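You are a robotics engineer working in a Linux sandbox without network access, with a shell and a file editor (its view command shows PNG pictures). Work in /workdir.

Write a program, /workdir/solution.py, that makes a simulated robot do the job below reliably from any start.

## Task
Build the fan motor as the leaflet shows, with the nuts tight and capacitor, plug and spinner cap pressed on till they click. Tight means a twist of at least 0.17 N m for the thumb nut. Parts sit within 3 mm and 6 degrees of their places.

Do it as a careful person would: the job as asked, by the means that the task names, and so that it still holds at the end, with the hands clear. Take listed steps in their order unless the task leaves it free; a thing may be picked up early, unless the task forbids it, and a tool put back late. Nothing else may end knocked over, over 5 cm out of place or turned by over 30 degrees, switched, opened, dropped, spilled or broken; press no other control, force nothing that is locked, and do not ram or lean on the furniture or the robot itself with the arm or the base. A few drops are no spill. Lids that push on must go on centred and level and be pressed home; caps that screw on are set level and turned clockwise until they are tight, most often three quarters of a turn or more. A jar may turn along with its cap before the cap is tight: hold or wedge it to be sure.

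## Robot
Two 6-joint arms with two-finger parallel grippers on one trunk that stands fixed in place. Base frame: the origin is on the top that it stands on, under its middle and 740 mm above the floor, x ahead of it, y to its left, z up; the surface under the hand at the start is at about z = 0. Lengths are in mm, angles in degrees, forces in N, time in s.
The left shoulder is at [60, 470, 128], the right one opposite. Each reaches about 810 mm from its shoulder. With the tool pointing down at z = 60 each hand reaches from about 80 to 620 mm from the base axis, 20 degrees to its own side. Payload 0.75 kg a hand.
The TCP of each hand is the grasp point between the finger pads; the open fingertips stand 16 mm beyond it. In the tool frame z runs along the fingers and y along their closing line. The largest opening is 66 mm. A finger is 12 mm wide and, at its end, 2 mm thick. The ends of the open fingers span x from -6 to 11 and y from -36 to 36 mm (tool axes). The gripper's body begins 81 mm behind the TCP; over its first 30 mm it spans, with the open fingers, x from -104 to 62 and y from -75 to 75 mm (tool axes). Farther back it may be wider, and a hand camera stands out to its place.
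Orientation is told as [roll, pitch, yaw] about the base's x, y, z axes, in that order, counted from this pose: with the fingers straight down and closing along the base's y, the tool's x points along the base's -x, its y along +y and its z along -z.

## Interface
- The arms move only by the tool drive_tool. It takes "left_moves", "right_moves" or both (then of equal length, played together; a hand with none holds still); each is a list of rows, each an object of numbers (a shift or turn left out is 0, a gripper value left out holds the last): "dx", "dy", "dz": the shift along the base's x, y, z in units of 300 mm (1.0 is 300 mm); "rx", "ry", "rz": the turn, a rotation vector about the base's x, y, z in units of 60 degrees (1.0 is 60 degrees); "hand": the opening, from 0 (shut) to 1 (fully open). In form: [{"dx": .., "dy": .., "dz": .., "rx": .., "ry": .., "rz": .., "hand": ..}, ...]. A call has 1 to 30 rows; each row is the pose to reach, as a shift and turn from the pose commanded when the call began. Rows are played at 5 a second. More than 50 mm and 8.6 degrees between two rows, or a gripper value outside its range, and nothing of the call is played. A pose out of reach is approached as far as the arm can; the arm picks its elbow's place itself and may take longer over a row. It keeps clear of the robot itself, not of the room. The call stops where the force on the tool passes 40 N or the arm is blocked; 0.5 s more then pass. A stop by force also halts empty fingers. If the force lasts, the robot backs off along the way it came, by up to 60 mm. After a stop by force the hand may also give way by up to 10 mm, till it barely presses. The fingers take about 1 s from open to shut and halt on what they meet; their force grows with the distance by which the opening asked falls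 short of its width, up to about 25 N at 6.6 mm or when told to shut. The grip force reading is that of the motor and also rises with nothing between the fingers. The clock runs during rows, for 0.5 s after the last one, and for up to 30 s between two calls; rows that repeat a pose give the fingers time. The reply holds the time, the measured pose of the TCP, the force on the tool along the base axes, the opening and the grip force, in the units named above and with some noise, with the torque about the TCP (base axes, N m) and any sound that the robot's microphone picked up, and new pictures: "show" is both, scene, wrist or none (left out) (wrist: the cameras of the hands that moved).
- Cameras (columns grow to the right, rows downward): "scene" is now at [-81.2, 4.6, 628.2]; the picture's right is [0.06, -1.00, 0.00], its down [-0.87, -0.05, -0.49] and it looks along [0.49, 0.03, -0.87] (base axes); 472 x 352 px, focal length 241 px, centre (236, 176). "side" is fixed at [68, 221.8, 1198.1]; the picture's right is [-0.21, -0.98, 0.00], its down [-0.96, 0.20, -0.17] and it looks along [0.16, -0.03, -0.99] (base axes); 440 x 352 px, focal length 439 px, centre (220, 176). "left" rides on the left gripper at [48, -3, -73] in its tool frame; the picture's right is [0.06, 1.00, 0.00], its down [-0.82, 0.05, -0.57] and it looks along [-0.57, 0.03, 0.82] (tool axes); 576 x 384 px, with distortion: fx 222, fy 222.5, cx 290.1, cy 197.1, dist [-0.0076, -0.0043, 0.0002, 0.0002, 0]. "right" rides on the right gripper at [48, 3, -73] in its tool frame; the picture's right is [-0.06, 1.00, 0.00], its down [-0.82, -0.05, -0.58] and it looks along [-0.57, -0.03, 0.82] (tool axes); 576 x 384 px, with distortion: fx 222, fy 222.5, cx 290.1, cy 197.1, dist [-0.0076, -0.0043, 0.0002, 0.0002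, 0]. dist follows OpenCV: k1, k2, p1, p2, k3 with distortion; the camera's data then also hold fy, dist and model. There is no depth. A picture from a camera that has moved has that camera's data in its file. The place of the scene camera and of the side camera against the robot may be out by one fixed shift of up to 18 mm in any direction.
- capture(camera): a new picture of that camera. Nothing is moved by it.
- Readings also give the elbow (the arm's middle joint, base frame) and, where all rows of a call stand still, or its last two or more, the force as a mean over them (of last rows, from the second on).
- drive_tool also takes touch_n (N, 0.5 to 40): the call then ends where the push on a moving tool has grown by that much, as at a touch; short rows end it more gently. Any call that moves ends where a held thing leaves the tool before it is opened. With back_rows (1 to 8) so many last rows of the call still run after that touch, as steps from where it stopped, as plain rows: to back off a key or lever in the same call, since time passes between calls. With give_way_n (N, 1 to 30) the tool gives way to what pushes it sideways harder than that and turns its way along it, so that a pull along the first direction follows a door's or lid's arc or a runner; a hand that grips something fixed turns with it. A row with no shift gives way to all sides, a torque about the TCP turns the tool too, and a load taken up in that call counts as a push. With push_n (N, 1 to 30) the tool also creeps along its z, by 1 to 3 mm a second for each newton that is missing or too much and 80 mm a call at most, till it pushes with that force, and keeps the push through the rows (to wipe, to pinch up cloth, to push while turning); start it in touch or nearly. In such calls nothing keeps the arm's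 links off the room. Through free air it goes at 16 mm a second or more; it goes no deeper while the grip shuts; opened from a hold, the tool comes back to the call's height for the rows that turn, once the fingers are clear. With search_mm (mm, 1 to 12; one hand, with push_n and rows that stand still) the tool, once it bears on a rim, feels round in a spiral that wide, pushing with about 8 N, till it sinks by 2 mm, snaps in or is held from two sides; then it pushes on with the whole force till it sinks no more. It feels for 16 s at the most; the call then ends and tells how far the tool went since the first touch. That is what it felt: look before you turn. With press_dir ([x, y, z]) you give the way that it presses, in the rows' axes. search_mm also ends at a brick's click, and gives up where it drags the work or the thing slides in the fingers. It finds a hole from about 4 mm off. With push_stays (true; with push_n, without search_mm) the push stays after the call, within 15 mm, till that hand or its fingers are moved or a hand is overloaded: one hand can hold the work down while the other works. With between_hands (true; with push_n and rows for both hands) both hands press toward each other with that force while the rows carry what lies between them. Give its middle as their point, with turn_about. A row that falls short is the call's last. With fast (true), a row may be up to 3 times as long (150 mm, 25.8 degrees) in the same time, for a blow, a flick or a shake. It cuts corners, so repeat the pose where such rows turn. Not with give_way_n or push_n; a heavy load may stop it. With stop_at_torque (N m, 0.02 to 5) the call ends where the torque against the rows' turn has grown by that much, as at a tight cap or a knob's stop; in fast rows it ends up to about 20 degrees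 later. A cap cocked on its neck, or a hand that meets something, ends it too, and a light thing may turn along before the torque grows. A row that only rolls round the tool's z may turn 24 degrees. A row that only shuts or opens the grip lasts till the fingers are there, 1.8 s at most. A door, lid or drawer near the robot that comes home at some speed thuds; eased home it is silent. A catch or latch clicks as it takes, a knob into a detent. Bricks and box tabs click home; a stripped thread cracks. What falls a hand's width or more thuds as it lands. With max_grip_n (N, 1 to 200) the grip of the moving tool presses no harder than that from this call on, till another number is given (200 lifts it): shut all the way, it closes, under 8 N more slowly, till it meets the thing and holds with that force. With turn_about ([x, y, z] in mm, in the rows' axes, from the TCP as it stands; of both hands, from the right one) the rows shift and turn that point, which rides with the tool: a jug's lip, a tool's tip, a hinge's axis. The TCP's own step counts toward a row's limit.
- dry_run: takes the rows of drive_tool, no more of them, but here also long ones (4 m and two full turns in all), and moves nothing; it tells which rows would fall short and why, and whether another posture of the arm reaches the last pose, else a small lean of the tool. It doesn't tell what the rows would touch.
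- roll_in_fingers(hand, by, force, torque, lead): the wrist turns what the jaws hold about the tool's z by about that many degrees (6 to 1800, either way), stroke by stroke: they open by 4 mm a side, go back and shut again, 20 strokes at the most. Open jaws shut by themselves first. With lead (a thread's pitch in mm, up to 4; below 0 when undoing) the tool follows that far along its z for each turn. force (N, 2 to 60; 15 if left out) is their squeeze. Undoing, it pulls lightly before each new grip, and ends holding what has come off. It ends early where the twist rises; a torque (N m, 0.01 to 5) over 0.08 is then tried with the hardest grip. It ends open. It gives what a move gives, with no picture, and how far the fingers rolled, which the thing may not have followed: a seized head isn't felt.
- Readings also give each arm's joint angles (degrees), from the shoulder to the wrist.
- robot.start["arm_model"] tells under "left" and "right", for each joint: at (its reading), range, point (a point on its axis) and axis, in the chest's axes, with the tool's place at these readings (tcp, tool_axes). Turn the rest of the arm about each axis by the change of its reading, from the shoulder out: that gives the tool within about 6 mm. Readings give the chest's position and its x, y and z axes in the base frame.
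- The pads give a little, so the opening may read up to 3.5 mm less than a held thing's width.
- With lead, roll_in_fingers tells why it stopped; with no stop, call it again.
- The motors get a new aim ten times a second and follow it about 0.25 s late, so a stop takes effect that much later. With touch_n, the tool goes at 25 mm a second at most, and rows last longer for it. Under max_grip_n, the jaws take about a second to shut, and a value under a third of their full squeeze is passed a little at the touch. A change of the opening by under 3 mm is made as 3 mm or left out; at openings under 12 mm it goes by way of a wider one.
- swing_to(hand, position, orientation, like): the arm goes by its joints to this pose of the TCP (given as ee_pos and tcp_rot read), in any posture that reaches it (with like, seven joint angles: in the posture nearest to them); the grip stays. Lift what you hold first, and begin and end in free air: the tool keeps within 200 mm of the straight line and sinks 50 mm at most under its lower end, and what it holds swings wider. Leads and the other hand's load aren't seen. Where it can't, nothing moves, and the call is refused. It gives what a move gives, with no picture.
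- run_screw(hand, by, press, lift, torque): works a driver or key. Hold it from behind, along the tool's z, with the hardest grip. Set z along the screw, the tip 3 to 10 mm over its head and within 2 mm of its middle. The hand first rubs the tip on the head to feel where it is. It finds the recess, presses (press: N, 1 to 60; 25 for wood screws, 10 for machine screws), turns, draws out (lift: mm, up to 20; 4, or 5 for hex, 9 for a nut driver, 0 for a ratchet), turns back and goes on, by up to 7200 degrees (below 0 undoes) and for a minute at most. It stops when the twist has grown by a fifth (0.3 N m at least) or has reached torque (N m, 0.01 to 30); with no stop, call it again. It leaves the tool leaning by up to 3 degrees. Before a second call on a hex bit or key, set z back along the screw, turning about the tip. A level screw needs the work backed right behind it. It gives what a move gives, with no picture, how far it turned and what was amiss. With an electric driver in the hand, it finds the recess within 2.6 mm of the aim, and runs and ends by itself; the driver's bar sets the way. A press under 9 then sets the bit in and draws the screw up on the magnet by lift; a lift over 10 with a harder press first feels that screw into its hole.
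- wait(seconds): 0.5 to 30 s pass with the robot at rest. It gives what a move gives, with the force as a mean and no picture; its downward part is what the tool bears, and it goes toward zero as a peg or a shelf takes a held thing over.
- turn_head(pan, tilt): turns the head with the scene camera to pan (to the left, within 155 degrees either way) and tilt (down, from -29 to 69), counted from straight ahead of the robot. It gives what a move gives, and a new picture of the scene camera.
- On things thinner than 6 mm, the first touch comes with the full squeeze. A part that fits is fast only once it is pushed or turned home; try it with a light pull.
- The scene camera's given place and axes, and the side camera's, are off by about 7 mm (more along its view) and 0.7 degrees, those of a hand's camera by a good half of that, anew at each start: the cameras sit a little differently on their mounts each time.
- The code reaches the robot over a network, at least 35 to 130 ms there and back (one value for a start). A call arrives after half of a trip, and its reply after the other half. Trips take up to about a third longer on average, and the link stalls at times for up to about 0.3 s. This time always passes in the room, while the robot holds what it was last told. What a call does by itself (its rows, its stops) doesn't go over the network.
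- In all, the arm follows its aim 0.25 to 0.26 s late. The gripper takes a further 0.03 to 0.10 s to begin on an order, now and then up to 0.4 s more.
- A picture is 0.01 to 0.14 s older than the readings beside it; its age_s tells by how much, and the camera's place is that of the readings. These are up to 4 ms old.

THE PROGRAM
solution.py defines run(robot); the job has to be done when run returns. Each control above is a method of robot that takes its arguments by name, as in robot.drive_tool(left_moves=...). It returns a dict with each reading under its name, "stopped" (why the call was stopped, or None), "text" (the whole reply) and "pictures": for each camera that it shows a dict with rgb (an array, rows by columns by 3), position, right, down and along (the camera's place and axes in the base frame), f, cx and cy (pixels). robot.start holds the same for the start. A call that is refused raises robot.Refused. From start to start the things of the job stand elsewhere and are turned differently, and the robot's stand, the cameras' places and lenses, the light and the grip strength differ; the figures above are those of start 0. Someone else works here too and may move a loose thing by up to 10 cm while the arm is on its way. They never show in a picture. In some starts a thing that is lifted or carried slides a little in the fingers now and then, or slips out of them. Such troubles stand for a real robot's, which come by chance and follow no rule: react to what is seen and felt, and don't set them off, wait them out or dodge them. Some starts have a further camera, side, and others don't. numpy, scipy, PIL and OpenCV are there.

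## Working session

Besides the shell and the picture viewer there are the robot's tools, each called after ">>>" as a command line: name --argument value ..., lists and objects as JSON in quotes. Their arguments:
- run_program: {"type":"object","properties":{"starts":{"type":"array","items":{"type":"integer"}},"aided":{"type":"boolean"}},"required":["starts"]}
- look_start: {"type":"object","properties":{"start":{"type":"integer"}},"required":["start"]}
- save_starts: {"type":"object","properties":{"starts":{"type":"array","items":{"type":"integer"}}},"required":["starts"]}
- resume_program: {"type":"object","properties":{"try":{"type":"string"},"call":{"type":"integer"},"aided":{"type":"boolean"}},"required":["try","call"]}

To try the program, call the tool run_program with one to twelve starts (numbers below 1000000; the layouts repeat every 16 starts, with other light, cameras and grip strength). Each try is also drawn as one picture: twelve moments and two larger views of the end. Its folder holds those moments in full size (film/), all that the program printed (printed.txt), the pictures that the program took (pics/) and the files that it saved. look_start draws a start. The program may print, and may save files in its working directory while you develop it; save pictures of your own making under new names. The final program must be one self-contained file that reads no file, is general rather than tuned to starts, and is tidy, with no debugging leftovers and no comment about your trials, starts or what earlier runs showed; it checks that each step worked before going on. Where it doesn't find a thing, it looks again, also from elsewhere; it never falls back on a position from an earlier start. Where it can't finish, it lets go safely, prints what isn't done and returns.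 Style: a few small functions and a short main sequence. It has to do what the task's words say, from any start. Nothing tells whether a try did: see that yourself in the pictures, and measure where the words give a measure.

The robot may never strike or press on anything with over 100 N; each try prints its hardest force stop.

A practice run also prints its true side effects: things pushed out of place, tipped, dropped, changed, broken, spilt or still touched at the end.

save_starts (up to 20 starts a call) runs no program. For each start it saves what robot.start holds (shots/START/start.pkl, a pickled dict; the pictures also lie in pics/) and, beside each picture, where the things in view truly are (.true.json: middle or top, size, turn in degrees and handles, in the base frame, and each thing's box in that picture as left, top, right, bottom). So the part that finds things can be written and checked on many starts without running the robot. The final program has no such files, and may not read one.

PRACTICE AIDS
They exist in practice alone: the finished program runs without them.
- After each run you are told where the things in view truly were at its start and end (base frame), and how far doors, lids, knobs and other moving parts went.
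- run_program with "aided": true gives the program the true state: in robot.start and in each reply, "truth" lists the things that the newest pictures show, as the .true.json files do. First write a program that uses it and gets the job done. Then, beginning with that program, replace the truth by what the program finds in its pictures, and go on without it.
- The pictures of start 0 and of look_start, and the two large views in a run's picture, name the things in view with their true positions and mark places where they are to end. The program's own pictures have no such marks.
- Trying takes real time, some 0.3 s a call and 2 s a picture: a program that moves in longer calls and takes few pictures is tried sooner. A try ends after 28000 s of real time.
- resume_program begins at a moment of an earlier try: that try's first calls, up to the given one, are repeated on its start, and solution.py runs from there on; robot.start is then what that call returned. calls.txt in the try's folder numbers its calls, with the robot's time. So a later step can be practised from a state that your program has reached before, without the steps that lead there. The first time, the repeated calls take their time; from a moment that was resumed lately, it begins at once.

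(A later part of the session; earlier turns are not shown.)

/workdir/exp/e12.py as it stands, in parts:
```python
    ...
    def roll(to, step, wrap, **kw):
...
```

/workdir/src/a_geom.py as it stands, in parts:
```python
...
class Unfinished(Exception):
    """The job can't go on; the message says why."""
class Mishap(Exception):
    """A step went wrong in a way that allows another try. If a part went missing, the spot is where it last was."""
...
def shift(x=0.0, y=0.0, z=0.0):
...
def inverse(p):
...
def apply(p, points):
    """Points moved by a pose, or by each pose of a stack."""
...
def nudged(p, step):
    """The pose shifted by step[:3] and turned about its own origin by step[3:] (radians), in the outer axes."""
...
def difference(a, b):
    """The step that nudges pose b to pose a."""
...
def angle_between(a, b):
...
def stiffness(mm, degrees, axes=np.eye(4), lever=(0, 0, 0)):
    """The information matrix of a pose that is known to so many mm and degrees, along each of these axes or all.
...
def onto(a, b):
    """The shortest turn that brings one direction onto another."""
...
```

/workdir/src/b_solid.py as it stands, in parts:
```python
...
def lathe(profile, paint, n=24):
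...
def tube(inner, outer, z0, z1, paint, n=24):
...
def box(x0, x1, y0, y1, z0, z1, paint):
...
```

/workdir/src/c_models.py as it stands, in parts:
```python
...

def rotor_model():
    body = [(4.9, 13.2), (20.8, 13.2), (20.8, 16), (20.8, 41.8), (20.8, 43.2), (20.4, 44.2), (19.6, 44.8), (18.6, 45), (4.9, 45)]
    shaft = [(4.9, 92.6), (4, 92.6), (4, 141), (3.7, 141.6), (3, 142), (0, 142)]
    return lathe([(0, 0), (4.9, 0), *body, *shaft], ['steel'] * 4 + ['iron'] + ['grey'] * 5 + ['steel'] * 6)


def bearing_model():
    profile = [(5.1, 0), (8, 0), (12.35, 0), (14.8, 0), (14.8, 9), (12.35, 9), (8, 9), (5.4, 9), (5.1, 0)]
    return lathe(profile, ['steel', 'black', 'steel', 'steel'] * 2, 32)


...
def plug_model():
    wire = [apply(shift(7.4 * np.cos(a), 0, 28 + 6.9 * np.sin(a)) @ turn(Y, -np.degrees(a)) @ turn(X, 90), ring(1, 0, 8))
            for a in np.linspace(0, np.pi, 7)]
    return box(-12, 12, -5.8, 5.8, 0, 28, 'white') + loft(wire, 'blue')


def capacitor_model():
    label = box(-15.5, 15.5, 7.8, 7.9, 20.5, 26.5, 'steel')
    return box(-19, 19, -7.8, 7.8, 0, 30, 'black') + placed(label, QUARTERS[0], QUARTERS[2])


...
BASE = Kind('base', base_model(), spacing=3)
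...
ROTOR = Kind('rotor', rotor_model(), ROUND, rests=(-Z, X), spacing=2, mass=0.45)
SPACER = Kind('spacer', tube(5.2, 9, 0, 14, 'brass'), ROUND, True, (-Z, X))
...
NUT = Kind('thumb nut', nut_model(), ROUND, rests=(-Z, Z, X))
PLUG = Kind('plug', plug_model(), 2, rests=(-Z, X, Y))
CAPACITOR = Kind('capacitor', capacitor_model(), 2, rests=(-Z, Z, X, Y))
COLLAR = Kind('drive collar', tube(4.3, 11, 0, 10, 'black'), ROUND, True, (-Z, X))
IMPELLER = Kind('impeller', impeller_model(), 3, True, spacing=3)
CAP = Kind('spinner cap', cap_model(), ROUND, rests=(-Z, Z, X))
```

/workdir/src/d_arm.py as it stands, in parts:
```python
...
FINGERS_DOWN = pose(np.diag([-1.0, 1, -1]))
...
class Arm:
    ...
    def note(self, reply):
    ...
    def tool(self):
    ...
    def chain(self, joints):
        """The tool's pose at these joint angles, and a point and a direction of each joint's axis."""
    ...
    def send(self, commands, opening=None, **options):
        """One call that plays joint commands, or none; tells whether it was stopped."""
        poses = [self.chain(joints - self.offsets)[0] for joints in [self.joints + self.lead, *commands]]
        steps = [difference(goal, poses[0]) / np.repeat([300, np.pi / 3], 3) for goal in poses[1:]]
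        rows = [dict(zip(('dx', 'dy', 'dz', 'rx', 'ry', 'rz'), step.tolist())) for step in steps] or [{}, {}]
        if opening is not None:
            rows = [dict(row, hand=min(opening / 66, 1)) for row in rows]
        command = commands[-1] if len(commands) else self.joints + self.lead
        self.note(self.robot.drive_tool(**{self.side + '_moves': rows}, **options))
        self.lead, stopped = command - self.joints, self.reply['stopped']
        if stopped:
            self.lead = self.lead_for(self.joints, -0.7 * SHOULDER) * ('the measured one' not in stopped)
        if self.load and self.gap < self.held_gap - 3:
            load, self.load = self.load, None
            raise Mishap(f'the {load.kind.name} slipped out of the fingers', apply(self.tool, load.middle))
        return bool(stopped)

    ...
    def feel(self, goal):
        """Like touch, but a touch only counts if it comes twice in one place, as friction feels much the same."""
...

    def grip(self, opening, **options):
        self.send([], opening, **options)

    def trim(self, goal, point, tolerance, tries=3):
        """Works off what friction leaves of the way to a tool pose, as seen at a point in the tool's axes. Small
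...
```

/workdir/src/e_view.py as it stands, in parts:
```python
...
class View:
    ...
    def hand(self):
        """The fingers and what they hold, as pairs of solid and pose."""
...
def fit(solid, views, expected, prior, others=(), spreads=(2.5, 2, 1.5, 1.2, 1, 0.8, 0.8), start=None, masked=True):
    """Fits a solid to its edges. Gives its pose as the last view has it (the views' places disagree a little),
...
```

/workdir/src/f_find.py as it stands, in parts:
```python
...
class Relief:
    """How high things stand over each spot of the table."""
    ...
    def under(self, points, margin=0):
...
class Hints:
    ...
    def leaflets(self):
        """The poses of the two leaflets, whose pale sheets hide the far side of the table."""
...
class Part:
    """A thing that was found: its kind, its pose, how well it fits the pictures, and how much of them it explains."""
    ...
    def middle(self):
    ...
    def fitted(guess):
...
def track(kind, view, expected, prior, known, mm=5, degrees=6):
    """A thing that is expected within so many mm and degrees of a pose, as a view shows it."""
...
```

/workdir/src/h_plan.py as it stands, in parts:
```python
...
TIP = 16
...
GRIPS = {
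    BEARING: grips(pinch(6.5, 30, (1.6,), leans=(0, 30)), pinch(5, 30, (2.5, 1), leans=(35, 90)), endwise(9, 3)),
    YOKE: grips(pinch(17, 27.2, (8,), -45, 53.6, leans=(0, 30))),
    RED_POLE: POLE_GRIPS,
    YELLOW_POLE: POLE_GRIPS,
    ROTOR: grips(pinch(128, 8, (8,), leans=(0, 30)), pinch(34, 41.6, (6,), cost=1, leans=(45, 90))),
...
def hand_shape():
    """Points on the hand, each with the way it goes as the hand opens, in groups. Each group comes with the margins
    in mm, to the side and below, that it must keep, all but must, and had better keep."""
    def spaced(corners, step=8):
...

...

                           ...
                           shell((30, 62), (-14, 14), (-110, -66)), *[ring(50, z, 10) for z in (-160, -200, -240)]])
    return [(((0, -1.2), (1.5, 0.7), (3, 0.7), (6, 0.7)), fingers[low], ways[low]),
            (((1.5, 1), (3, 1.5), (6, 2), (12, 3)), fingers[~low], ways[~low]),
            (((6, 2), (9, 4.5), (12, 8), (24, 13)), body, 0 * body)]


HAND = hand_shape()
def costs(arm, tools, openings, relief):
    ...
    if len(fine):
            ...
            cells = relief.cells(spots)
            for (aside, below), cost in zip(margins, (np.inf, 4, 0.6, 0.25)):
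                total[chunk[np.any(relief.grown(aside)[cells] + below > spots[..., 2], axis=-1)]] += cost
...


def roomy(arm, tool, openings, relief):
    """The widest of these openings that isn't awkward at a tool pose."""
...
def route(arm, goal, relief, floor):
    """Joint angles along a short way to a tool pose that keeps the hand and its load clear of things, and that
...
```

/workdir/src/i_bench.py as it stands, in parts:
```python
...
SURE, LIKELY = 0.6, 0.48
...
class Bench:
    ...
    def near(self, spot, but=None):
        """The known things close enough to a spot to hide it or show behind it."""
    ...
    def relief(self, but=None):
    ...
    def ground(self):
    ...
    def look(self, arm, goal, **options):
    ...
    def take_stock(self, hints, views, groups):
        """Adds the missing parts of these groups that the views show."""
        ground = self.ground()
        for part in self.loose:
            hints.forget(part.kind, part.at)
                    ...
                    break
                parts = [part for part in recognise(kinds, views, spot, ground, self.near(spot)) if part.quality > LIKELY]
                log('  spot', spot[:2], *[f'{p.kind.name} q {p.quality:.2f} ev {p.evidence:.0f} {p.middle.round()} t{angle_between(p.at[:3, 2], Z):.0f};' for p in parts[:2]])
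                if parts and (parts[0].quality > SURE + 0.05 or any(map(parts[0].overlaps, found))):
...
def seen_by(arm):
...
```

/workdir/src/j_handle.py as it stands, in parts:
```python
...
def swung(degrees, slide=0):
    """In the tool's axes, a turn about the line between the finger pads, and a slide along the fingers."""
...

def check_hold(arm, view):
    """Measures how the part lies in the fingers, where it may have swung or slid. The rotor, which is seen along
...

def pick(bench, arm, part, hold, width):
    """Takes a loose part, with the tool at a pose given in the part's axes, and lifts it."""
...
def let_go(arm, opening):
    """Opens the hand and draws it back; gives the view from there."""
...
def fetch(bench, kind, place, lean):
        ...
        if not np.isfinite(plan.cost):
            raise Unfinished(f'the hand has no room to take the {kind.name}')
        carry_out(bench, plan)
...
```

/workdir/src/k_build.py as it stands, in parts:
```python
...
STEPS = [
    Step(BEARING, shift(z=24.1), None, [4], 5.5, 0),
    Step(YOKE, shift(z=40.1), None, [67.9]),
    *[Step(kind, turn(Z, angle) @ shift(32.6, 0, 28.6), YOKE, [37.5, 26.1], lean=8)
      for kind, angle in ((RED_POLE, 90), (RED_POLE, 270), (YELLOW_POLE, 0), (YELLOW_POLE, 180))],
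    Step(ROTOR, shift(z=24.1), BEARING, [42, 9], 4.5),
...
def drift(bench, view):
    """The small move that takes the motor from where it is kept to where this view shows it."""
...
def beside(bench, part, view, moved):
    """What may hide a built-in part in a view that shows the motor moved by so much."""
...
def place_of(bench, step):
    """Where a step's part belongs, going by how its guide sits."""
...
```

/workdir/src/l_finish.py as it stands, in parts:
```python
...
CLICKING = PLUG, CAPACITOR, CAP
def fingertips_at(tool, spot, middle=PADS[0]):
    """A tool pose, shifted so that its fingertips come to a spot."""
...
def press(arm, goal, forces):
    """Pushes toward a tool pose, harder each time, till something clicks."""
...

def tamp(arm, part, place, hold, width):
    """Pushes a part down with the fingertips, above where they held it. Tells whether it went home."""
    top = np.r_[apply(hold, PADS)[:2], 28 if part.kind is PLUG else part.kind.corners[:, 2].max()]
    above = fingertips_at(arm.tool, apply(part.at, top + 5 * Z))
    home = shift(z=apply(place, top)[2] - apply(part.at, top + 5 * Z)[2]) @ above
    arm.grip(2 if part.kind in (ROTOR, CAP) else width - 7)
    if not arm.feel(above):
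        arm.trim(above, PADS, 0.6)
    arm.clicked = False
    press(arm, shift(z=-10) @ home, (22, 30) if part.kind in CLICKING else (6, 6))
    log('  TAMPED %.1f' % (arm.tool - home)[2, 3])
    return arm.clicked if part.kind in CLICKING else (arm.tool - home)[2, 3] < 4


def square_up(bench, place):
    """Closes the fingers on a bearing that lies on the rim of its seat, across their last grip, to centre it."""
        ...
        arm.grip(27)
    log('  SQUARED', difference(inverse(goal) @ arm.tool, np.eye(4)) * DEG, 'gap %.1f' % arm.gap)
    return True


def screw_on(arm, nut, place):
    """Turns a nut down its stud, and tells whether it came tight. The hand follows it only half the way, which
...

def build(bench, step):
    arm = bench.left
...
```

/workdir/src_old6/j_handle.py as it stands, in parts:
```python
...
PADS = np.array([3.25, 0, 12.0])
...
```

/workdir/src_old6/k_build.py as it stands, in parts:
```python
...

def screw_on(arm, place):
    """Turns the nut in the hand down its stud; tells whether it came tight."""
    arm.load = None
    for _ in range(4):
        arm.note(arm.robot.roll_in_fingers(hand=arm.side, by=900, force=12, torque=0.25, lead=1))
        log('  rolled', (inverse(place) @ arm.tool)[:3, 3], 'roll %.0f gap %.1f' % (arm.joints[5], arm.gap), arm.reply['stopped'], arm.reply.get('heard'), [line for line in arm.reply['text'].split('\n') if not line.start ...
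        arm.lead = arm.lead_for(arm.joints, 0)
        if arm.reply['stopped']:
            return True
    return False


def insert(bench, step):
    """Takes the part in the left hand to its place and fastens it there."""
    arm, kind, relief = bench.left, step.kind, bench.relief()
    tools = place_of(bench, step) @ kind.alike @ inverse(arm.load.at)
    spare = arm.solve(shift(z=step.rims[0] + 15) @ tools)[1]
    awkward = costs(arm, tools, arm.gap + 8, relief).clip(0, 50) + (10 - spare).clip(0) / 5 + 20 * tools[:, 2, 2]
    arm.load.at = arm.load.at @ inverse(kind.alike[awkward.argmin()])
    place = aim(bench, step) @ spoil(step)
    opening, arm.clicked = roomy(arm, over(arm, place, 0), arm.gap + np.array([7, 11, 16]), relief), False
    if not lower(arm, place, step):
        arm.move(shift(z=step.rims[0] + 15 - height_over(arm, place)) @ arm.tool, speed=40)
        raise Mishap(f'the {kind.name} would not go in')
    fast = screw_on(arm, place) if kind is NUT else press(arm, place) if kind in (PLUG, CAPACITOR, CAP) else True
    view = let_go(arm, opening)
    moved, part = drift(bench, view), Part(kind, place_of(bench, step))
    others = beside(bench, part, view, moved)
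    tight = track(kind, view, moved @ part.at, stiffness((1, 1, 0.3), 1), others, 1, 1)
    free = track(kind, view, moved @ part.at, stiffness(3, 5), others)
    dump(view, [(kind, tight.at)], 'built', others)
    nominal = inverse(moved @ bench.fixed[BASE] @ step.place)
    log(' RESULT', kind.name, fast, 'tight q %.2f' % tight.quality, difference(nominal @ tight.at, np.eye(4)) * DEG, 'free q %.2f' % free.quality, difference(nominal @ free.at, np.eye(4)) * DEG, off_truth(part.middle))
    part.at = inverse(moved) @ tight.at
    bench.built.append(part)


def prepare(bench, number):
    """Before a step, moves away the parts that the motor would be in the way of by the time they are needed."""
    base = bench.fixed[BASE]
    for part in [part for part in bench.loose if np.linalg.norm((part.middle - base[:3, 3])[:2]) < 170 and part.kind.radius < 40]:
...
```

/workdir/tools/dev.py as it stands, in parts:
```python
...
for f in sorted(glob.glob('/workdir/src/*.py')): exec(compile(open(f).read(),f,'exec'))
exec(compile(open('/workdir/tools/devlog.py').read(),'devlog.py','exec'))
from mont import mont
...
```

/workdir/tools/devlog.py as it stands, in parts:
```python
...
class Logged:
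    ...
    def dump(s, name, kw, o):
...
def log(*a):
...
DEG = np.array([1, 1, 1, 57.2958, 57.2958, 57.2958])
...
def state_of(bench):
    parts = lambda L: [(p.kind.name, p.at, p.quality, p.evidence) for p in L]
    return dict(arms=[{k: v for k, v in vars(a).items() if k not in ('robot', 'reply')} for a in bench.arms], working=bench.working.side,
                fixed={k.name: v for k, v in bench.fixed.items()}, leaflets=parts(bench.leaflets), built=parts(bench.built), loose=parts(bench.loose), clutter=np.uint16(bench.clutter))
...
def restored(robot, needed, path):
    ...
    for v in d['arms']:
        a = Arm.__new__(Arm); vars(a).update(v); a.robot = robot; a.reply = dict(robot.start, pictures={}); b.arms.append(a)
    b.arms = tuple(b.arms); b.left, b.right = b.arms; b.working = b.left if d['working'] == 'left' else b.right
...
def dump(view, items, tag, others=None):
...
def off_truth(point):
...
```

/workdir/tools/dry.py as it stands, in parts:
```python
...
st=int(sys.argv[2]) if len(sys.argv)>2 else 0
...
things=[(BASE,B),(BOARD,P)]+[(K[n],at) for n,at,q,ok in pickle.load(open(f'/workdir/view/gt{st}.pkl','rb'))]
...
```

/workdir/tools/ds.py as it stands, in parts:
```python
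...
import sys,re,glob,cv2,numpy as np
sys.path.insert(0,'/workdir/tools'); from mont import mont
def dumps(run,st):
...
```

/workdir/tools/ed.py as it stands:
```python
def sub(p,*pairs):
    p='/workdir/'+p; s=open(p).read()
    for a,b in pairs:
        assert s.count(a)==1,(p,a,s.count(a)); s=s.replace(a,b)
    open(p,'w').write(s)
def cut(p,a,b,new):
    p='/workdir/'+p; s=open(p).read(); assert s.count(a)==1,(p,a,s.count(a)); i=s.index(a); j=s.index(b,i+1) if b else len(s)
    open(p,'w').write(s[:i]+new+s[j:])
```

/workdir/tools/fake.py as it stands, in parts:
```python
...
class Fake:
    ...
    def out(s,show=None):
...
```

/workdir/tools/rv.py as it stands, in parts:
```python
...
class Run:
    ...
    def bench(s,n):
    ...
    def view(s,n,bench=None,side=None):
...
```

```bash
cd /workdir; cat > /tmp/p1.py <<'EOF'
import sys; sys.path.insert(0,'/workdir/tools')
from ed import *
sub('src/d_arm.py',
("""        if stopped:
            self.lead = self.lead_for""", """        if stopped and 'torque' not in stopped:
            self.lead = self.lead_for"""),
("""    def grip(self, opening, **options):""", '''    def roll(self, angle, speed=115, **options):
        """Turns the last joint alone to an angle, at so many degrees a second; tells whether it was stopped."""
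        start = self.joints + self.lead
        stopped = self.send(np.linspace(start, np.r_[start[:5], angle], int(abs(angle - start[5]) / (speed / 5)) + 2)[1:], **options)
        self.lead[5] = 0
        return stopped

    def grip(self, opening, **options):'''))
cut('src/c_models.py', 'def rotor_model', 'def bearing_model', '''def rotor_model():
    body = [(4.9, 13.2), (20.8, 13.2), (20.8, 16), (20.8, 42), (19.8, 42), (19.8, 45), (4.9, 45)]
    shaft = [(4.9, 92.6), (4, 92.6), (4, 141), (3.7, 141.6), (3, 142), (0, 142)]
    return lathe([(0, 0), (4.9, 0), *body, *shaft], ['steel'] * 4 + ['iron'] * 2 + ['grey'] * 2 + ['steel'] * 6)


''')
sub('src/c_models.py',
("box(-12, 12, -5.8, 5.8, 0, 28, 'white')", "box(-11.85, 11.85, -5.75, 5.75, 0.15, 27.85, 'white')"),
("box(-15.5, 15.5, 7.8, 7.9, 20.5, 26.5, 'steel')", "box(-15.4, 15.4, 7.7, 7.8, 20.5, 26.5, 'steel')"),
("box(-19, 19, -7.8, 7.8, 0, 30, 'black')", "box(-18.8, 18.8, -7.7, 7.7, 0.15, 29.85, 'black')"),
("tube(4.3, 11, 0, 10, 'black')", "tube(4.3, 10.9, 0, 10, 'black')"))
cut('src/j_handle.py', 'def check_hold', 'def pick(', '''def check_hold(bench, arm, view):
    """Measures how the part lies in the fingers, where it may have swung or slid: a little or, failing that, far.
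    The rotor, when it is seen along its shaft, shows too little of its depth and must be tried at many angles."""
    load, endwise = arm.load, arm.load.kind is ROTOR and arm.gap < 15
    expected, slides = view.tool @ load.at, (0, -3.5, 3.5, -7, 7)
    prior = stiffness((1.5, 0.4, 0.1 if endwise else 1), (3, 5, 1.5), view.tool, apply(view.tool, PADS) - expected[:3, 3])
    foot = apply(expected, load.kind.hull)[:, 2].min()
    others = view.hand[:2] + [(kind, at) for kind, at in bench.near(expected[:3, 3]) if apply(at, kind.hull)[:, 2].max() > foot]
    stages = (((sorted(np.arange(-12, 13, 1.5), key=abs), (0,)), ((0, -6, 6), (6, -6, -12, -20))) if endwise else
              (((0, -10, 10), slides), ((-22, 22, -36, 36), slides)))
    best = None
    for stage in stages:
        starts = [view.tool @ swung(*change) @ load.at for change in itertools.product(*stage)]
        fits = [fit(load.kind, [view], at, prior, others, masked=False) for at in starts]
        best = best or fits[not endwise - 1]
        best = max([best, *fits], key=lambda fitted: fitted.share * (1.2 if fitted is best else 1))
        if best.share > 0.3:
            break
    log('   hold', load.kind.name, 'gap %.1f len %.0f' % (arm.gap, best.length), np.array([best.share, fits[0].share]), difference(inverse(view.tool) @ best.at, load.at) * DEG, off_truth(apply(best.at, load.kind.middle)))
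    dump(view, [(load.kind, best.at)], 'hold', others)
    if best.share > 0.2:
        load.at = inverse(view.tool) @ best.at


''')
EOF
sed -n '/^def stiffness/,/^def aimed/p' src/a_geom.py; grep -n "check_hold" src/*.py; ls tools/hs*.py; cat tools/hs2.py
```

```text
def stiffness(mm, degrees, axes=np.eye(4), lever=(0, 0, 0)):
    """The information matrix of a pose that is known to so many mm and degrees, along each of these axes or all.
    The lever leads from the pose's origin to the point that this is said of."""
    both = np.kron(np.eye(2), axes[:3, :3])
    both[3:, :3] = np.cross(lever, axes[:3, :3].T).T
    return both * np.r_[np.ones(3) * mm, np.radians(np.ones(3) * degrees)] ** -2.0 @ both.T


def aimed(eye, target):
src/j_handle.py:57:def check_hold(arm, view):
src/j_handle.py:100:    check_hold(arm, seen_by(arm))
src/j_handle.py:124:    check_hold(arm, bench.look(arm, shift(z=18) @ place @ inverse(load.at) @ swing))
src/k_build.py:65:    check_hold(bench.left, view)
tools/hs.py
tools/hs2.py
import re, sys, glob, collections, numpy as np
def arr(s): return np.array([float(x) for x in s.split()])
rows = collections.defaultdict(list)
for f in sorted(sum((glob.glob(f'runs/{p}_start*/dev.txt') for p in sys.argv[1:]), [])):
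    fresh, rf, plan = False, None, ''
    for line in open(f):
        if ' plan ' in line: plan = line[line.find('lean'):].strip()
        if 'gripped gap' in line: fresh = True
        m = re.match(r'\[(\d+) \d+s\]\s+refit (.*?) q (\S+) \[(.*?)\] \[(.*?)\]', line)
        if m: rf = m
        m = re.match(r'\[(\d+) \d+s\]\s+hold (.*?) gap (\S+) len (\S+) \[(.*?)\] \[(.*?)\]', line)
        if m and fresh:
            rows[m[2]].append((f.split('/')[1], arr(m[5]).max(), arr(m[6]), arr(rf[5])[2], plan)); fresh = False
for k, r in rows.items():
    d = np.array([x[2] for x in r]); print(k, len(r), 'share %.2f..%.2f' % (min(x[1] for x in r), max(x[1] for x in r)), 'median', np.median(d, 0).round(1), 'mad', (1.48 * np.median(np.abs(d - np.median(d, 0)), 0)).round(1), 'refit dz %.1f' % np.median([x[3] for x in r]))
    if k in ('plug', 'capacitor', 'spinner cap'):
        for x in r: print('    ', x[0], x[1], x[2].round(1), x[3], x[4])
```

```bash
cd /workdir; python3 - <<'EOF'
s=open('/tmp/p1.py').read()
a=s.index("    stages = (((sorted"); b=s.index("    log('   hold'")
s=s[:a]+'''    stages = (((np.arange(-12, 13, 1.5), (0,)), ((0, -6, 6), (6, -6, -12, -20))) if endwise else
              (((0, -10, 10), slides), ((-22, 22, -36, 36), slides)))
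    fits = []
    for stage in stages:
        for degrees, slide in itertools.product(*stage):
            fitted = fit(load.kind, [view], view.tool @ swung(degrees, slide) @ load.at, prior, others, masked=False)
            fits.append((fitted.share * (1 - min(0.2, degrees ** 2 / 700 + abs(slide) / 20)), fitted))
        best = max(fits, key=lambda pair: pair[0])[1]
        if best.share > 0.3:
            break
'''+s[b:]
s=s.replace("np.array([best.share, fits[0].share])","np.array([best.share])")
s+='''
sub('src/j_handle.py', ("check_hold(arm, seen_by(arm))", "check_hold(bench, arm, seen_by(arm))"), ("check_hold(arm, bench.look(", "check_hold(bench, arm, bench.look("))
sub('src/k_build.py', ("check_hold(bench.left, view)", "check_hold(bench, bench.left, view)"),
("BEARING, [42, 9], 4.5)", "BEARING, [42, 28.8, 9], 4.5)"),
("None, [9], 4.5, 8)", "None, [9], 7.5, 8)"), ("None, [8.5], 4.5, 8)", "None, [8.5], 7, 8)"),
("shift(z=116.7), ROTOR", "shift(z=116.7), None"), ("shift(z=126.7), ROTOR", "shift(z=126.7), None"), ("shift(z=154.2), ROTOR", "shift(z=154.2), None"),
("stiffness(1.2, 0.3, lever", "stiffness(0.7, 0.18, lever"),
("        prior = stiffness(0.3, (1.5, 1.5, 0.5) if guide.kind is ROTOR else 0.4)\\n", ""),
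("moved @ guide.at, prior, beside", "moved @ guide.at, stiffness(0.3, 0.4), beside"))
'''
open('/tmp/p1.py','w').write(s)
EOF
python3 /tmp/p1.py; cat exp/dry7.py; sed -n 1,60p tools/fake.py
```

```text
def run(robot):
    r = Logged(robot); bench = Bench(r, [s.kind for s in STEPS]); t = _time.process_time(); bad = []
    B = robot.things[0][1]; bench.fixed = {BASE: B, BOARD: robot.things[1][1]}; bench.clutter = np.zeros_like(Relief([]).heights)
    for arm in bench.arms: arm.white = None
    rest = robot.things[2:-1]; first = int(_os.environ.get('FIRST', 7))
    for step in STEPS[:first]:
        th = next(x for x in rest if x[0] is step.kind); rest = [x for x in rest if x is not th]; th[1] = B @ step.place; bench.built.append(Part(step.kind, th[1]))
    bench.loose = [Part(k, at, 0.8, 100) for k, at in rest]
    for n, step in list(enumerate(STEPS))[first:int(_os.environ.get('LAST', 19))]:
        log('STEP', n, step.kind.name, 'cpu %.0f' % (_time.process_time() - t))
        try:
            if n in (0, 17): persist(bench, prepare, n, tries=3)
            persist(bench, build, step, tries=2)
        except Unfinished as e:
            log('UNFINISHED', e); bad.append(n)
        except Exception:
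            log('CRASH', _tb.format_exc()); bad.append(-n)
    persist(bench, clear_away)
    log('END', bad); print('step', n, 'bad', bad, 'cpu %.0f' % (_time.process_time() - t))
# kinematic stand-in with a crude renderer, for catching programming errors
from dev import *
class Refused(Exception): pass
TO_RGB=np.linalg.inv(TO_COLOUR); WOOD=np.log(np.array([140,112,80.])+10)@TO_COLOUR
def render(cam,things,tool,gap):
    K=lens(444,580.7,394.7); im=np.zeros((768,1152,3),np.uint8); im[:]=[140,112,80]
    yy,xx=np.mgrid[0:768,0:1152].astype(np.float32); zb=np.zeros((768,1152),np.float32)
    fingers=[(Solid(loft(c.reshape(-1,4,3)[::s],'black'),100),tool) for c in finger_corners(gap) for s in (1,-1)]
    for s,at in things+fingers:
        f=s.front(at,cam[:3,3]); T=apply(inverse(cam)@at,s.triangles[f]); n=unit(s.areas[f]@at[:3,:3].T)
        col=(np.exp((WOOD+PAINT_MEANS[s.paints[f]]+np.outer(n@[-.25,.15,.45]-.3,[1,0,0]))@TO_RGB)-10).clip(0,255)
        for t,c in zip(T,col):
            if t[:,2].min()<3: continue
            p=t@K.T; p=p[:,:2]/p[:,2:]; x0,y0=np.floor(p.min(0)).clip(0,2000).astype(int); x1,y1=np.ceil(p.max(0)).clip(0,2000).astype(int)+1
            if x0>=1152 or y0>=768: continue
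            try: W=np.linalg.inv(np.c_[p,np.ones(3)].T).astype(np.float32)
            except np.linalg.LinAlgError: continue
            X_,Y_=xx[y0:y1,x0:x1],yy[y0:y1,x0:x1]; w=[a*X_+b*Y_+c_ for a,b,c_ in W]; d=sum(wi/z for wi,z in zip(w,t[:,2])); m=(w[0]>=0)&(w[1]>=0)&(w[2]>=0)&(d>zb[y0:y1,x0:x1])
            zb[y0:y1,x0:x1][m]=d[m]; im[y0:y1,x0:x1][m]=c
    return cv2.resize(im,(576,384),interpolation=cv2.INTER_AREA)
class Fake:
    Refused=Refused
    def __init__(s,start=0,things=(),G=None):
        s.start=pickle.load(open(f'/workdir/shots/{start}/start.pkl','rb')); s.o=dict(s.start); s.t=0; s.n=0; s.pics=0; s.things=[list(t) for t in things]; s.held={}
        s.c={h:read_pose(s.start,h) for h in ('left','right')}; s.arms={h:Arm(s,h) for h in s.c}; s.q={h:a.joints.copy() for h,a in s.arms.items()}; s.cmd={h:a.chain(a.joints+a.lead)[0] for h,a in s.arms.items()}
    def picture(s,h):
        cam=s.c[h]@s.arms[h].mount; s.pics+=1
        return {h:dict(rgb=render(cam,[tuple(t) for t in s.things],s.c[h],s.o[h+'_finger_gap']),position=cam[:3,3],right=cam[:3,0],down=cam[:3,1],along=cam[:3,2],f=222,cx=290.1,cy=197.1)}
    def out(s,show=None):
        s.n+=1
        for h,c in s.c.items():
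            s.o[h+'_ee_pos']=c[:3,3].tolist(); s.o[h+'_tcp_rot']=Rotation.from_matrix((c@FINGERS_DOWN)[:3,:3]).as_euler('xyz',degrees=True).tolist()
        s.o['time_s']=s.t; s.o['stopped']=None; s.o['heard']='snap' if s.n%7==0 else ''; s.o['pictures']=s.picture(show) if show else {}; return dict(s.o)
    def grip(s,h,gap):
        if gap<1 and h not in s.held:
            tip=apply(s.c[h],[3,0,13]); t=min(s.things[2:],key=lambda t:np.linalg.norm(apply(t[1],t[0].points)-tip,axis=1).min())
            q=apply(inverse(s.c[h])@t[1],t[0].points); q=q[(abs(q[:,0]-3)<15)&(abs(q[:,2]-8)<14)&(abs(q[:,1])<25)]
            if len(q): s.held[h]=(t,inverse(s.c[h])@t[1],np.ptp(q[:,1]))
        elif gap>=1 and h in s.held:
            t=s.held.pop(h)[0]; low=apply(t[1],t[0].hull)[:,2].min()
            if low<8: t[1]=shift(z=-low)@t[1]
            for st in STEPS:
                p=s.things[0][1]@st.place; a=(p@t[0].alike); a=a[np.argmin(np.linalg.norm((a-t[1])[:,:3]*[30,30,30,1],axis=(1,2)))]
                if st.kind is t[0] and np.linalg.norm((a-t[1])[:3,3])<13: t[1]=shift(z=5.5*(st.kind is NUT))@a
        s.o[h+'_finger_gap']=s.held[h][2]-1 if h in s.held else gap
    def drive_tool(s,show=None,**kw):
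        for h in s.c:
            rows=kw.get(h+'_moves')
            if rows is None: continue
            assert 1<=len(rows)<=30; last=c0=s.cmd[h]; moved=h
            for r in rows:
                p=nudged(c0,np.array([r.get(k,0) for k in ('dx','dy','dz','rx','ry','rz')])*np.repeat([300,np.pi/3],3)); d=difference(p,last); last=s.cmd[h]=p
                assert np.linalg.norm(d[:3])<=50 and np.degrees(np.linalg.norm(d[3:]))<=8.6,d
                q,ok=s.arms[h].solve(p)
                if ok<-3: print('call',s.n,h,'out of reach',p[:3,3],q)
                A=s.arms[h]; A.load=Part(s.held[h][0][0],s.held[h][1]) if h in s.held else None; s.q[h]=s.q[h].clip(q-A.lead_for(q,1),q-A.lead_for(q,-1)); p=s.c[h]=A.chain(s.q[h])[0]
                if h in s.held: s.held[h][0][1]=p@s.held[h][1]
                if 'hand' in r: s.grip(h,66*r['hand'])
            s.t+=len(rows)*.2+.5
        return s.out(moved if show=='wrist' else None)
```

```bash
cd /workdir; cat > /tmp/p2.py <<'EOF'
import sys; sys.path.insert(0,'/workdir/tools')
from ed import *
cut('src/l_finish.py', 'def tamp(', 'def square_up', '''def tamp(arm, part, place, hold, width):
    """Pushes a part down with the fingertips, above where they held it. Gives its height over its place as felt."""
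    top = np.r_[apply(hold, PADS)[:2], 28 if part.kind is PLUG else part.kind.corners[:, 2].max()]
    above = fingertips_at(arm.tool, apply(part.at, top + 5 * Z))
    home = shift(z=apply(place, top)[2] - apply(part.at, top + 5 * Z)[2]) @ above
    arm.grip(2 if part.kind in (ROTOR, CAP) else max(width - 7, 12.5 * (part.kind is SPACER)))
    if not arm.feel(above):
        arm.trim(above, PADS, 0.6)
    arm.clicked = False
    press(arm, shift(z=-10) @ home, (22, 30) if part.kind in CLICKING else (6, 6))
    log('  TAMPED %.1f' % (arm.tool - home)[2, 3])
    return (arm.tool - home)[2, 3]


''')
sub('src/l_finish.py', ("""'gap %.1f' % arm.gap)
    return True
""", """'gap %.1f' % arm.gap)
"""))
cut('src/l_finish.py', 'def screw_on(', 'def build(', '''def screw_on(arm, place):
    """Runs a nut down its stud in long strokes of the wrist with a light grip, then tightens it slowly with a hard
    one. Tells whether it came tight. The fingers take it high, which keeps the hand above the rotor's shaft."""
    down = False
    for stroke in range(12):
        arm.grip(33)
        log('   opened roll %.1f' % arm.joints[5])
        arm.roll(160)
        goal = fingertips_at(onto(arm.tool[:3, 2], -place[:3, 2]) @ arm.tool, apply(place, 10.5 * Z), 0.5)
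        if not stroke and arm.feel(goal):
            return False
        arm.trim(goal, PADS, 0.8)
        arm.grip(0 if down else 19.5)
        log('   gripped', (arm.tool - goal)[:3, 3], 'gap %.1f force %.1f' % (arm.gap, arm.reply['left_finger_force']), arm.reply['left_wrist_torque'], arm.reply['left_ft_force'])
        stopped = arm.roll(105, 10, stop_at_torque=0.25) if down else arm.roll(-160, stop_at_torque=0.08)
        log('  ROLLED', 'slow' if down else 'fast', apply(inverse(place) @ arm.tool, [0.5, 0, TIP]), 'roll %.1f gap %.1f' % (arm.joints[5], arm.gap), arm.reply['left_wrist_torque'], arm.reply['left_ft_force'], arm.reply.get('heard'), off_truth(apply(place, NUT.middle)))
        if stopped and down:
            return np.dot(arm.reply[arm.side + '_wrist_torque'], place[:3, 2]) > -9
        down = stopped
    return False


def misfit(part, place):
    """How far a part is from its place: mm to the side, mm in height, and degrees of tilt."""
    x, y, z = (inverse(place) @ part.at)[:3, 3]
    return np.array([np.hypot(x, y), abs(z), angle_between(part.at[:3, 2], place[:3, 2])])


def sits(part, place):
    return part.quality > 0.4 and all(misfit(part, place) < (2, 2.5, 4.5))


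def inspect(bench, step, view, height):
    """A step's part as a view shows it, at its place or hung up above it, and how that view has the motor moved.
    A part that is threaded on the shaft or a stud can only be off in height."""
    moved, place, threaded = drift(bench, view), place_of(bench, step), step.place[2, 3] > 70
    others, place = beside(bench, Part(step.kind, place), view, moved), moved @ place
    seated = stiffness((0.4, 0.4, 3), (0.7, 0.7, 5)) if threaded or step.kind is ROTOR else stiffness((2, 2, 0.3), 4)
    parts = [track(step.kind, view, place, seated, others, 1.5, 4)]
    if not sits(parts[0], place) or height > 3:
        for z in (height, *step.rims):
            parts.append(track(step.kind, view, place @ shift(z=z), seated if threaded else stiffness((2, 2, 1.5), 5), others))
    part = max(parts, key=lambda part: part.quality + 0.05 * (part is parts[0]))
    log(' SEEN', step.kind.name, 'released at %.1f' % height, np.array([p.quality for p in parts]), difference(inverse(place) @ part.at, np.eye(4)) * DEG, 'sits' if sits(part, place) else 'OFF', off_truth(part.middle))
    dump(view, [(step.kind, part.at)], 'built', others)
    return part, moved


def finish(bench, step, hold, width):
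    """Lets go of a part that was lowered to its place, and works on it till it is seen to sit there, or heard or
    felt to where that is surer, and is fast if it has to be. A part that won't is left as a loose one."""
    arm, kind, place = bench.left, step.kind, place_of(bench, step)
    opening = roomy(arm, place @ hold, width + np.array([5, 9, 14]), bench.relief())
    height = (inverse(place) @ arm.tool @ inverse(hold))[2, 3]
    done = arm.clicked if kind in CLICKING else kind not in (ROTOR, NUT)
    for tries in range(4, -1, -1):
        part, moved = inspect(bench, step, let_go(arm, opening), height)
        kept = Part(kind, inverse(moved) @ part.at, part.quality)
        if done and (kind in (ROTOR, *CLICKING) or sits(kept, place)):
            bench.built.append(kept if sits(kept, place) else Part(kind, place))
            return
        if not tries or part.quality < 0.4 or any(misfit(kept, place) > (5, 100, 14)):
            break
        if kind is NUT:
            done, height = screw_on(arm, moved @ place), 0
        elif step is STEPS[0]:
            square_up(bench, place)
        else:
            height = tamp(arm, part, moved @ place, hold, width)
            done = arm.clicked if kind in CLICKING else kind is not ROTOR or abs(height) < 3
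    if kind is NUT and not tries:
        raise Unfinished('a thumb nut does not come tight')
    if kept.quality > LIKELY:
        bench.loose.append(kept)
    raise Mishap(f'the {kind.name} does not sit in its place', kept.middle)


''')
sub('tools/devlog.py', ("if k not in ('robot', 'reply')}", "if k not in ('robot', 'reply', 'load')}"), ("a.robot = robot;", "a.robot = robot; a.load = None;"))
sub('tools/fake.py', ("np.degrees(np.linalg.norm(d[3:]))<=8.6,d", "np.degrees(np.linalg.norm(d[3:]))<=(24 if np.linalg.norm(d[:3])<1e-6 else 8.6),d"),
("        return s.out(moved if show=='wrist' else None)", """        o=s.out(moved if show=='wrist' else None)
        if 'stop_at_torque' in kw:
            t=s.held['left'][0]; down=(inverse(s.things[0][1])@t[1])[2,3]<97.5
            if down: o['stopped']='torque'
            else: s.held['left']=(t,shift(z=1.2)@s.held['left'][1],s.held['left'][2])
        return o"""))
EOF
python3 /tmp/p2.py; sed -n '60,200p' tools/fake.py; cat tools/dry.py
```

```text
        o=s.out(moved if show=='wrist' else None)
        if 'stop_at_torque' in kw:
            t=s.held['left'][0]; down=(inverse(s.things[0][1])@t[1])[2,3]<97.5
            if down: o['stopped']='torque'
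            else: s.held['left']=(t,shift(z=1.2)@s.held['left'][1],s.held['left'][2])
        return o
    def capture(s,camera): return dict(pictures=s.picture(camera))
    def roll_in_fingers(s,**k):
        t=min(s.things[2:],key=lambda t:np.linalg.norm(t[1][:3,3]-apply(s.c['left'],[3,0,16]))); t[1]=shift(z=97.2-t[1][2,3])@t[1]
        return dict(s.out(),stopped='the torque')
    def __getattr__(s,name): return lambda **k:s.out()
from fake import *
import dev
st=int(sys.argv[2]) if len(sys.argv)>2 else 0
K=dev._kinds(); B,P=pickle.load(open('/workdir/view/cal1.pkl','rb'))[st][1]
things=[(BASE,B),(BOARD,P)]+[(K[n],at) for n,at,q,ok in pickle.load(open(f'/workdir/view/gt{st}.pkl','rb'))]
things.append((Solid(box(0,4,-210,210,0,300,'white'),50),B@shift(175)@turn(Y,15)))
os.makedirs(f'/tmp/dry{st}',exist_ok=True); src=open(sys.argv[1]).read(); os.chdir(f'/tmp/dry{st}'); dev._LOG=open('dev.txt','w'); exec(compile(src,sys.argv[1],'exec'),vars(dev)); r=Fake(st,things)
if os.environ.get('PROF'):
    import cProfile,pstats; pr=cProfile.Profile(); pr.runcall(dev.run,r); pstats.Stats(pr).sort_stats('cumtime').print_stats(40)
else: dev.run(r)
print('calls',r.n,'pics',r.pics,'t',r.t)
```

```bash
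cd /workdir; cat > /tmp/p3.py <<'EOF'
import sys; sys.path.insert(0,'/workdir/tools')
from ed import *
sub('tools/fake.py', ("t[1]=shift(z=5.5*(st.kind is NUT))@a", "t[1]=shift(z=max(5.5-1.2*s.turns.get(id(t),0),0)*(st.kind is NUT))@a"),
("s.held={}", "s.held={}; s.turns={}"), ("            else: s.held['left']=(t,shift(z=1.2)@s.held['left'][1],s.held['left'][2])", "            else: s.turns[id(t)]=s.turns.get(id(t),0)+1"))
sub('src/h_plan.py',
("in mm, to the side and below, that it must keep, all but must, and had better keep.", "in mm, to the side and below, from those that it must keep to those that it had better keep."),
("[(((0, -1.2), (1.5, 0.7)", "[(((-1.5, -2.5), (0, -1.2), (1.5, 0.7)"), ("(((1.5, 1), (3, 1.5)", "(((0, -1), (1.5, 1), (3, 1.5)"), ("(((6, 2), (9, 4.5)", "(((3, -1), (6, 2), (9, 4.5)"),
("(np.inf, 4, 0.6, 0.25)", "(np.inf, 15, 4, 0.6, 0.25)"))
sub('src/i_bench.py', ("""        ground = self.ground()
        for part in self.loose:""", """        ground, leaflets = self.ground(), Relief([(part.kind, part.at) for part in self.leaflets])
        for part in self.loose:"""),
("""if part.quality > LIKELY]
                log(""", """
                         if part.quality > LIKELY and leaflets.under(part.middle) < 30]
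                log("""), ("self.near(spot)) \n", "self.near(spot))\n"))
sub('src/j_handle.py', ("""            raise Unfinished(f'the hand has no room to take the {kind.name}')""", """            bench.loose.remove(plan.part)
            raise Mishap(f'the hand has no room to take the {kind.name}', plan.part.middle)"""))
EOF
python3 /tmp/p3.py; (FIRST=6 LAST=19 timeout 550 python3 tools/dry.py exp/dry7.py 0; grep -E "STEP|MISHAP|CRASH|UNFIN|Error" /tmp/dry0/dev.txt | cut -c1-150) 2>&1 | tail -32
```

```text
call 203 left out of reach [255.29 159.97 191.3 ] [  59.      0.67   96.31   -2.24   81.44 -179.88]
call 203 left out of reach [250.04 157.04 191.25] [ 60.22   0.62  96.4   -2.75  81.42 175.14]
call 222 left out of reach [259.66 102.83 221.99] [  65.71    9.35   79.76   -8.93   88.2  -178.23]
call 222 left out of reach [256.08 106.3  221.32] [ 67.02   8.19  81.7  -11.13  87.32 177.08]
call 253 left out of reach [367.48 136.88 221.59] [  47.3    17.55   67.65   -0.02   92.75 -179.47]
call 253 left out of reach [368.29 148.5  226.47] [ 46.21  15.92  69.13  -0.02  92.94 175.67]
step 18 bad [6, -10, -11, -12, -13] cpu 143
calls 404 pics 88 t 795.3999999999988
[0 0s] STEP 6 rotor cpu 0
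[65 110s] MISHAP the rotor does not sit in its place [319.62 128.43  94.  ]
[114 171s] MISHAP the rotor does not sit in its place [319.59 128.47  94.2 ]
[114 171s] UNFINISHED the rotor does not sit in its place
[114 171s] STEP 7 spacer cpu 29
[131 204s] STEP 8 bearing cpu 35
[149 237s] STEP 9 end shield cpu 40
[165 270s] STEP 10 thumb nut cpu 48
[183 302s] CRASH Traceback (most recent call last):
KeyError: 'left'
[183 302s] STEP 11 thumb nut cpu 54
[201 337s] CRASH Traceback (most recent call last):
KeyError: 'left'
[201 337s] STEP 12 thumb nut cpu 60
[219 371s] CRASH Traceback (most recent call last):
KeyError: 'left'
[219 371s] STEP 13 thumb nut cpu 67
[249 428s] CRASH Traceback (most recent call last):
KeyError: 'left'
[249 428s] STEP 14 plug cpu 83
[280 507s] STEP 15 capacitor cpu 98
[314 590s] STEP 16 drive collar cpu 112
[348 671s] STEP 17 impeller cpu 124
[364 707s] STEP 18 spinner cap cpu 129
```

```bash
cd /workdir; grep -nE "^\[(39[5-9]|40[0-9]|41[0-2]) " runs/015_start34/dev.txt | sed -E 's/ +/ /g' | cut -c1-220 | grep -v "trim off" | tail -22; python3 - <<'EOF'
import sys; sys.path.insert(0,'/workdir/tools')
from rv import *
R=Run('015_start34')
for n in range(405,412):
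    name,kw,o=R.L[n]; print(n,name,{k:(len(v) if isinstance(v,list) else v) for k,v in kw.items()},o.get('left_ee_pos'),o.get('left_tcp_rot'),o.get('left_ft_force'),o.get('right_ee_pos'),(o.get('stopped') or '')[:60])
b=R.bench(409); print(b.fixed[BASE][:3,3]); print([(p.kind.name,p.middle.round()) for p in b.loose])
EOF
```

```text
370:[396 991s] sunk [ 0.58 0.74 0.5 0.01 -0.16 0.09] push -1.8
371:[396 991s] PECK end shield (0, 0) height 0.5 IN
372:[398 994s] base share 0.29 len 1921 [ 1.27 0.87 1.15 0.1 -0.42 -0.05]
373:[398 994s] SEEN end shield released at 1.0 [0.72] [-0.08 0.58 0.08 0.13 0.41 0.07] sits TRUE [-0.1 -0.1 -1.8] tilt 0
374:[398 994s] STEP 10 thumb nut cpu 91
375:[398 994s] fitting 0.020136205920486643 0.0 23.0 0.4
376:[398 994s] plans [ inf 1.35 inf inf]
377:[398 994s] plan thumb nut [ 84.45 -135.78 6.5 ] direct left cost 1.3 lean 8 width 23 tool tilt 7
378:[400 1004s] refit thumb nut q 0.71 [0.49 0.49] [ 0.75 1.19 0.5 0.01 0.09 -2.1 ]
382:[404 1009s] at grip [-1.16 -0.89 -0.74 0.35 -0.4 -0.21] push 0.1
383:[405 1011s] gripped gap 20.5 (width 23.0) force 24.4
384:[406 1013s] hold thumb nut gap 20.5 len 234 [0.67 0.67] [-0.72 -0.2 0.79 0.27 0.6 -0.04] TRUE [-0.9 2. 1.6] tilt 0
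385:[408 1021s] STOP stopped in row 8 (left hand): the force on the tool passed its limit at 54 N (the readings are from after the stop); the commanded pose is now the measured one
386:[409 1022s] mishap the hand met something on its way
387:[409 1022s] MISHAP the hand met something on its way None
388:[409 1022s] put thumb nut cost 0.6493100607274551 at [344. 234. 0.] axis [-0. -0. 1.]
389:[411 1030s] hold thumb nut gap 20.5 len 232 [0.69 0.69] [ 0.13 -0.1 0.01 0.65 0.85 -0.01] TRUE [ 2.3 -0.9 -0.5] tilt 1
405 drive_tool {'left_moves': 2} [78.7, -141.5, 19.3] [3.3, -8.0, -102.2] [-0.6, 2.3, 0.6] [246.8, -399.9, 256.4] 
406 drive_tool {'left_moves': 6, 'show': 'wrist'} [78.8, -142.5, 53.4] [3.3, -8.0, -101.9] [-0.1, 0.3, -3.0] [246.8, -399.9, 256.4] 
407 drive_tool {'left_moves': 22, 'show': 'none'} [277.4, 10.0, 142.8] [3.7, -8.9, -74.7] [2.8, -6.7, 0.3] [246.8, -399.9, 256.4] 
408 drive_tool {'left_moves': 9, 'show': 'wrist'} [299.9, 77.7, 149.1] [1.9, -12.2, -62.9] [-3.1, 3.8, -1.3] [246.8, -399.8, 256.4] stopped in row 8 (left hand): the force on the tool passed i
409 drive_tool {'left_moves': 3, 'show': 'none'} [301.1, 74.1, 183.6] [1.7, -13.2, -63.0] [0.2, -0.7, -3.2] [246.8, -399.9, 256.4] 
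410 drive_tool {'left_moves': 22, 'show': 'none'} [349.1, 229.7, 119.7] [3.2, -10.5, -34.8] [-0.7, 0.5, 1.7] [246.8, -399.9, 256.4] 
411 drive_tool {'left_moves': 5, 'show': 'wrist'} [347.7, 229.4, 43.7] [2.8, -10.3, -35.2] [0.4, 0.3, 2.0] [246.8, -399.9, 256.4] 
[266.41  78.86   0.  ]
[('impeller', array([237., 533.,  17.])), ('plug', array([369.,   1.,   6.])), ('capacitor', array([ 142., -201.,   17.])), ('drive collar', array([56., 86.,  4.])), ('thumb nut', array([ 340., -361.,    7.])), ('thumb nut', array([  84., -136.,    6.])), ('thumb nut', array([ 307., -227.,   19.])), ('thumb nut', array([ 222., -344.,   11.])), ('spinner cap', array([ 443., -173.,   11.]))]
```

```bash
cd /workdir; cat > tools/u2.py <<'EOF'
from rv import *
R=Run('015_start34'); b=R.bench(409); a=b.left
a.note(R.L[407][2]); r=R.L[408][1]['left_moves'][-1]
goal=nudged(a.tool,np.array([r[k] for k in ('dx','dy','dz','rx','ry','rz')])*np.repeat([300,np.pi/3],3)); print('goal',goal[:3,3], 'rotor',[ (p.at[:3,3],apply(p.at,142*Z)) for p in b.built if p.kind is ROTOR])
for r in R.L[408][1]['left_moves']: print(nudged(a.tool,np.array([r[k] for k in ('dx','dy','dz','rx','ry','rz')])*np.repeat([300,np.pi/3],3))[:3,3],end=' ')
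a.note(R.L[406][2]); a.load=Part(NUT,inverse(GRIPS[NUT].holds[0])); a.load.at=shift(3,0,22)@FINGERS_DOWN
rel=b.relief()
points = np.concatenate([points + ways * a.gap for _, points, ways in HAND])
path=route(a,goal,rel,76)
print()
for q in path:
    t=a.chain(q)[0]; s=apply(t,points); top=apply(b.built[6].at,142*Z)
    low=s[s[:,2]<166]; d=np.linalg.norm((low-top)[:,:2],axis=1).min()-4 if len(low) else 99
    if d<40: print(t[:3,3],[int(np.any(rel.under(s,m)+m>s[:,2])) for m in (0,6,13.5)],'clear %.1f'%d)
EOF
python3 tools/u2.py
```

```text
goal [310.16 119.6  139.86] rotor [(array([267.96,  79.97,  24.02]), array([265.48,  78.15, 165.98]))]
[284.43  30.1  145.95] [290.49  44.45 145.75] [295.85  59.07 145.24] [300.51  73.94 144.39] [304.45  89.01 143.21] [307.67 104.25 141.7 ] [310.16 119.6  139.86] [310.16 119.6  139.86] [310.16 119.6  139.86] 
[279.26  16.87 141.52] [0, 0, 0] clear 36.8
[285.79  30.78 142.22] [0, 0, 0] clear 27.6
[291.64  45.01 142.62] [0, 0, 1] clear 14.5
[296.79  59.53 142.71] [0, 1, 1] clear 3.5
[301.22  74.28 142.48] [1, 1, 1] clear 1.5
[304.93  89.24 141.93] [0, 1, 1] clear 9.9
[307.91 104.36 141.06] [0, 0, 1] clear 19.7
[310.16 119.6  139.86] [0, 0, 0] clear 29.3
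[310.16 119.6  139.86] [0, 0, 0] clear 29.3
```

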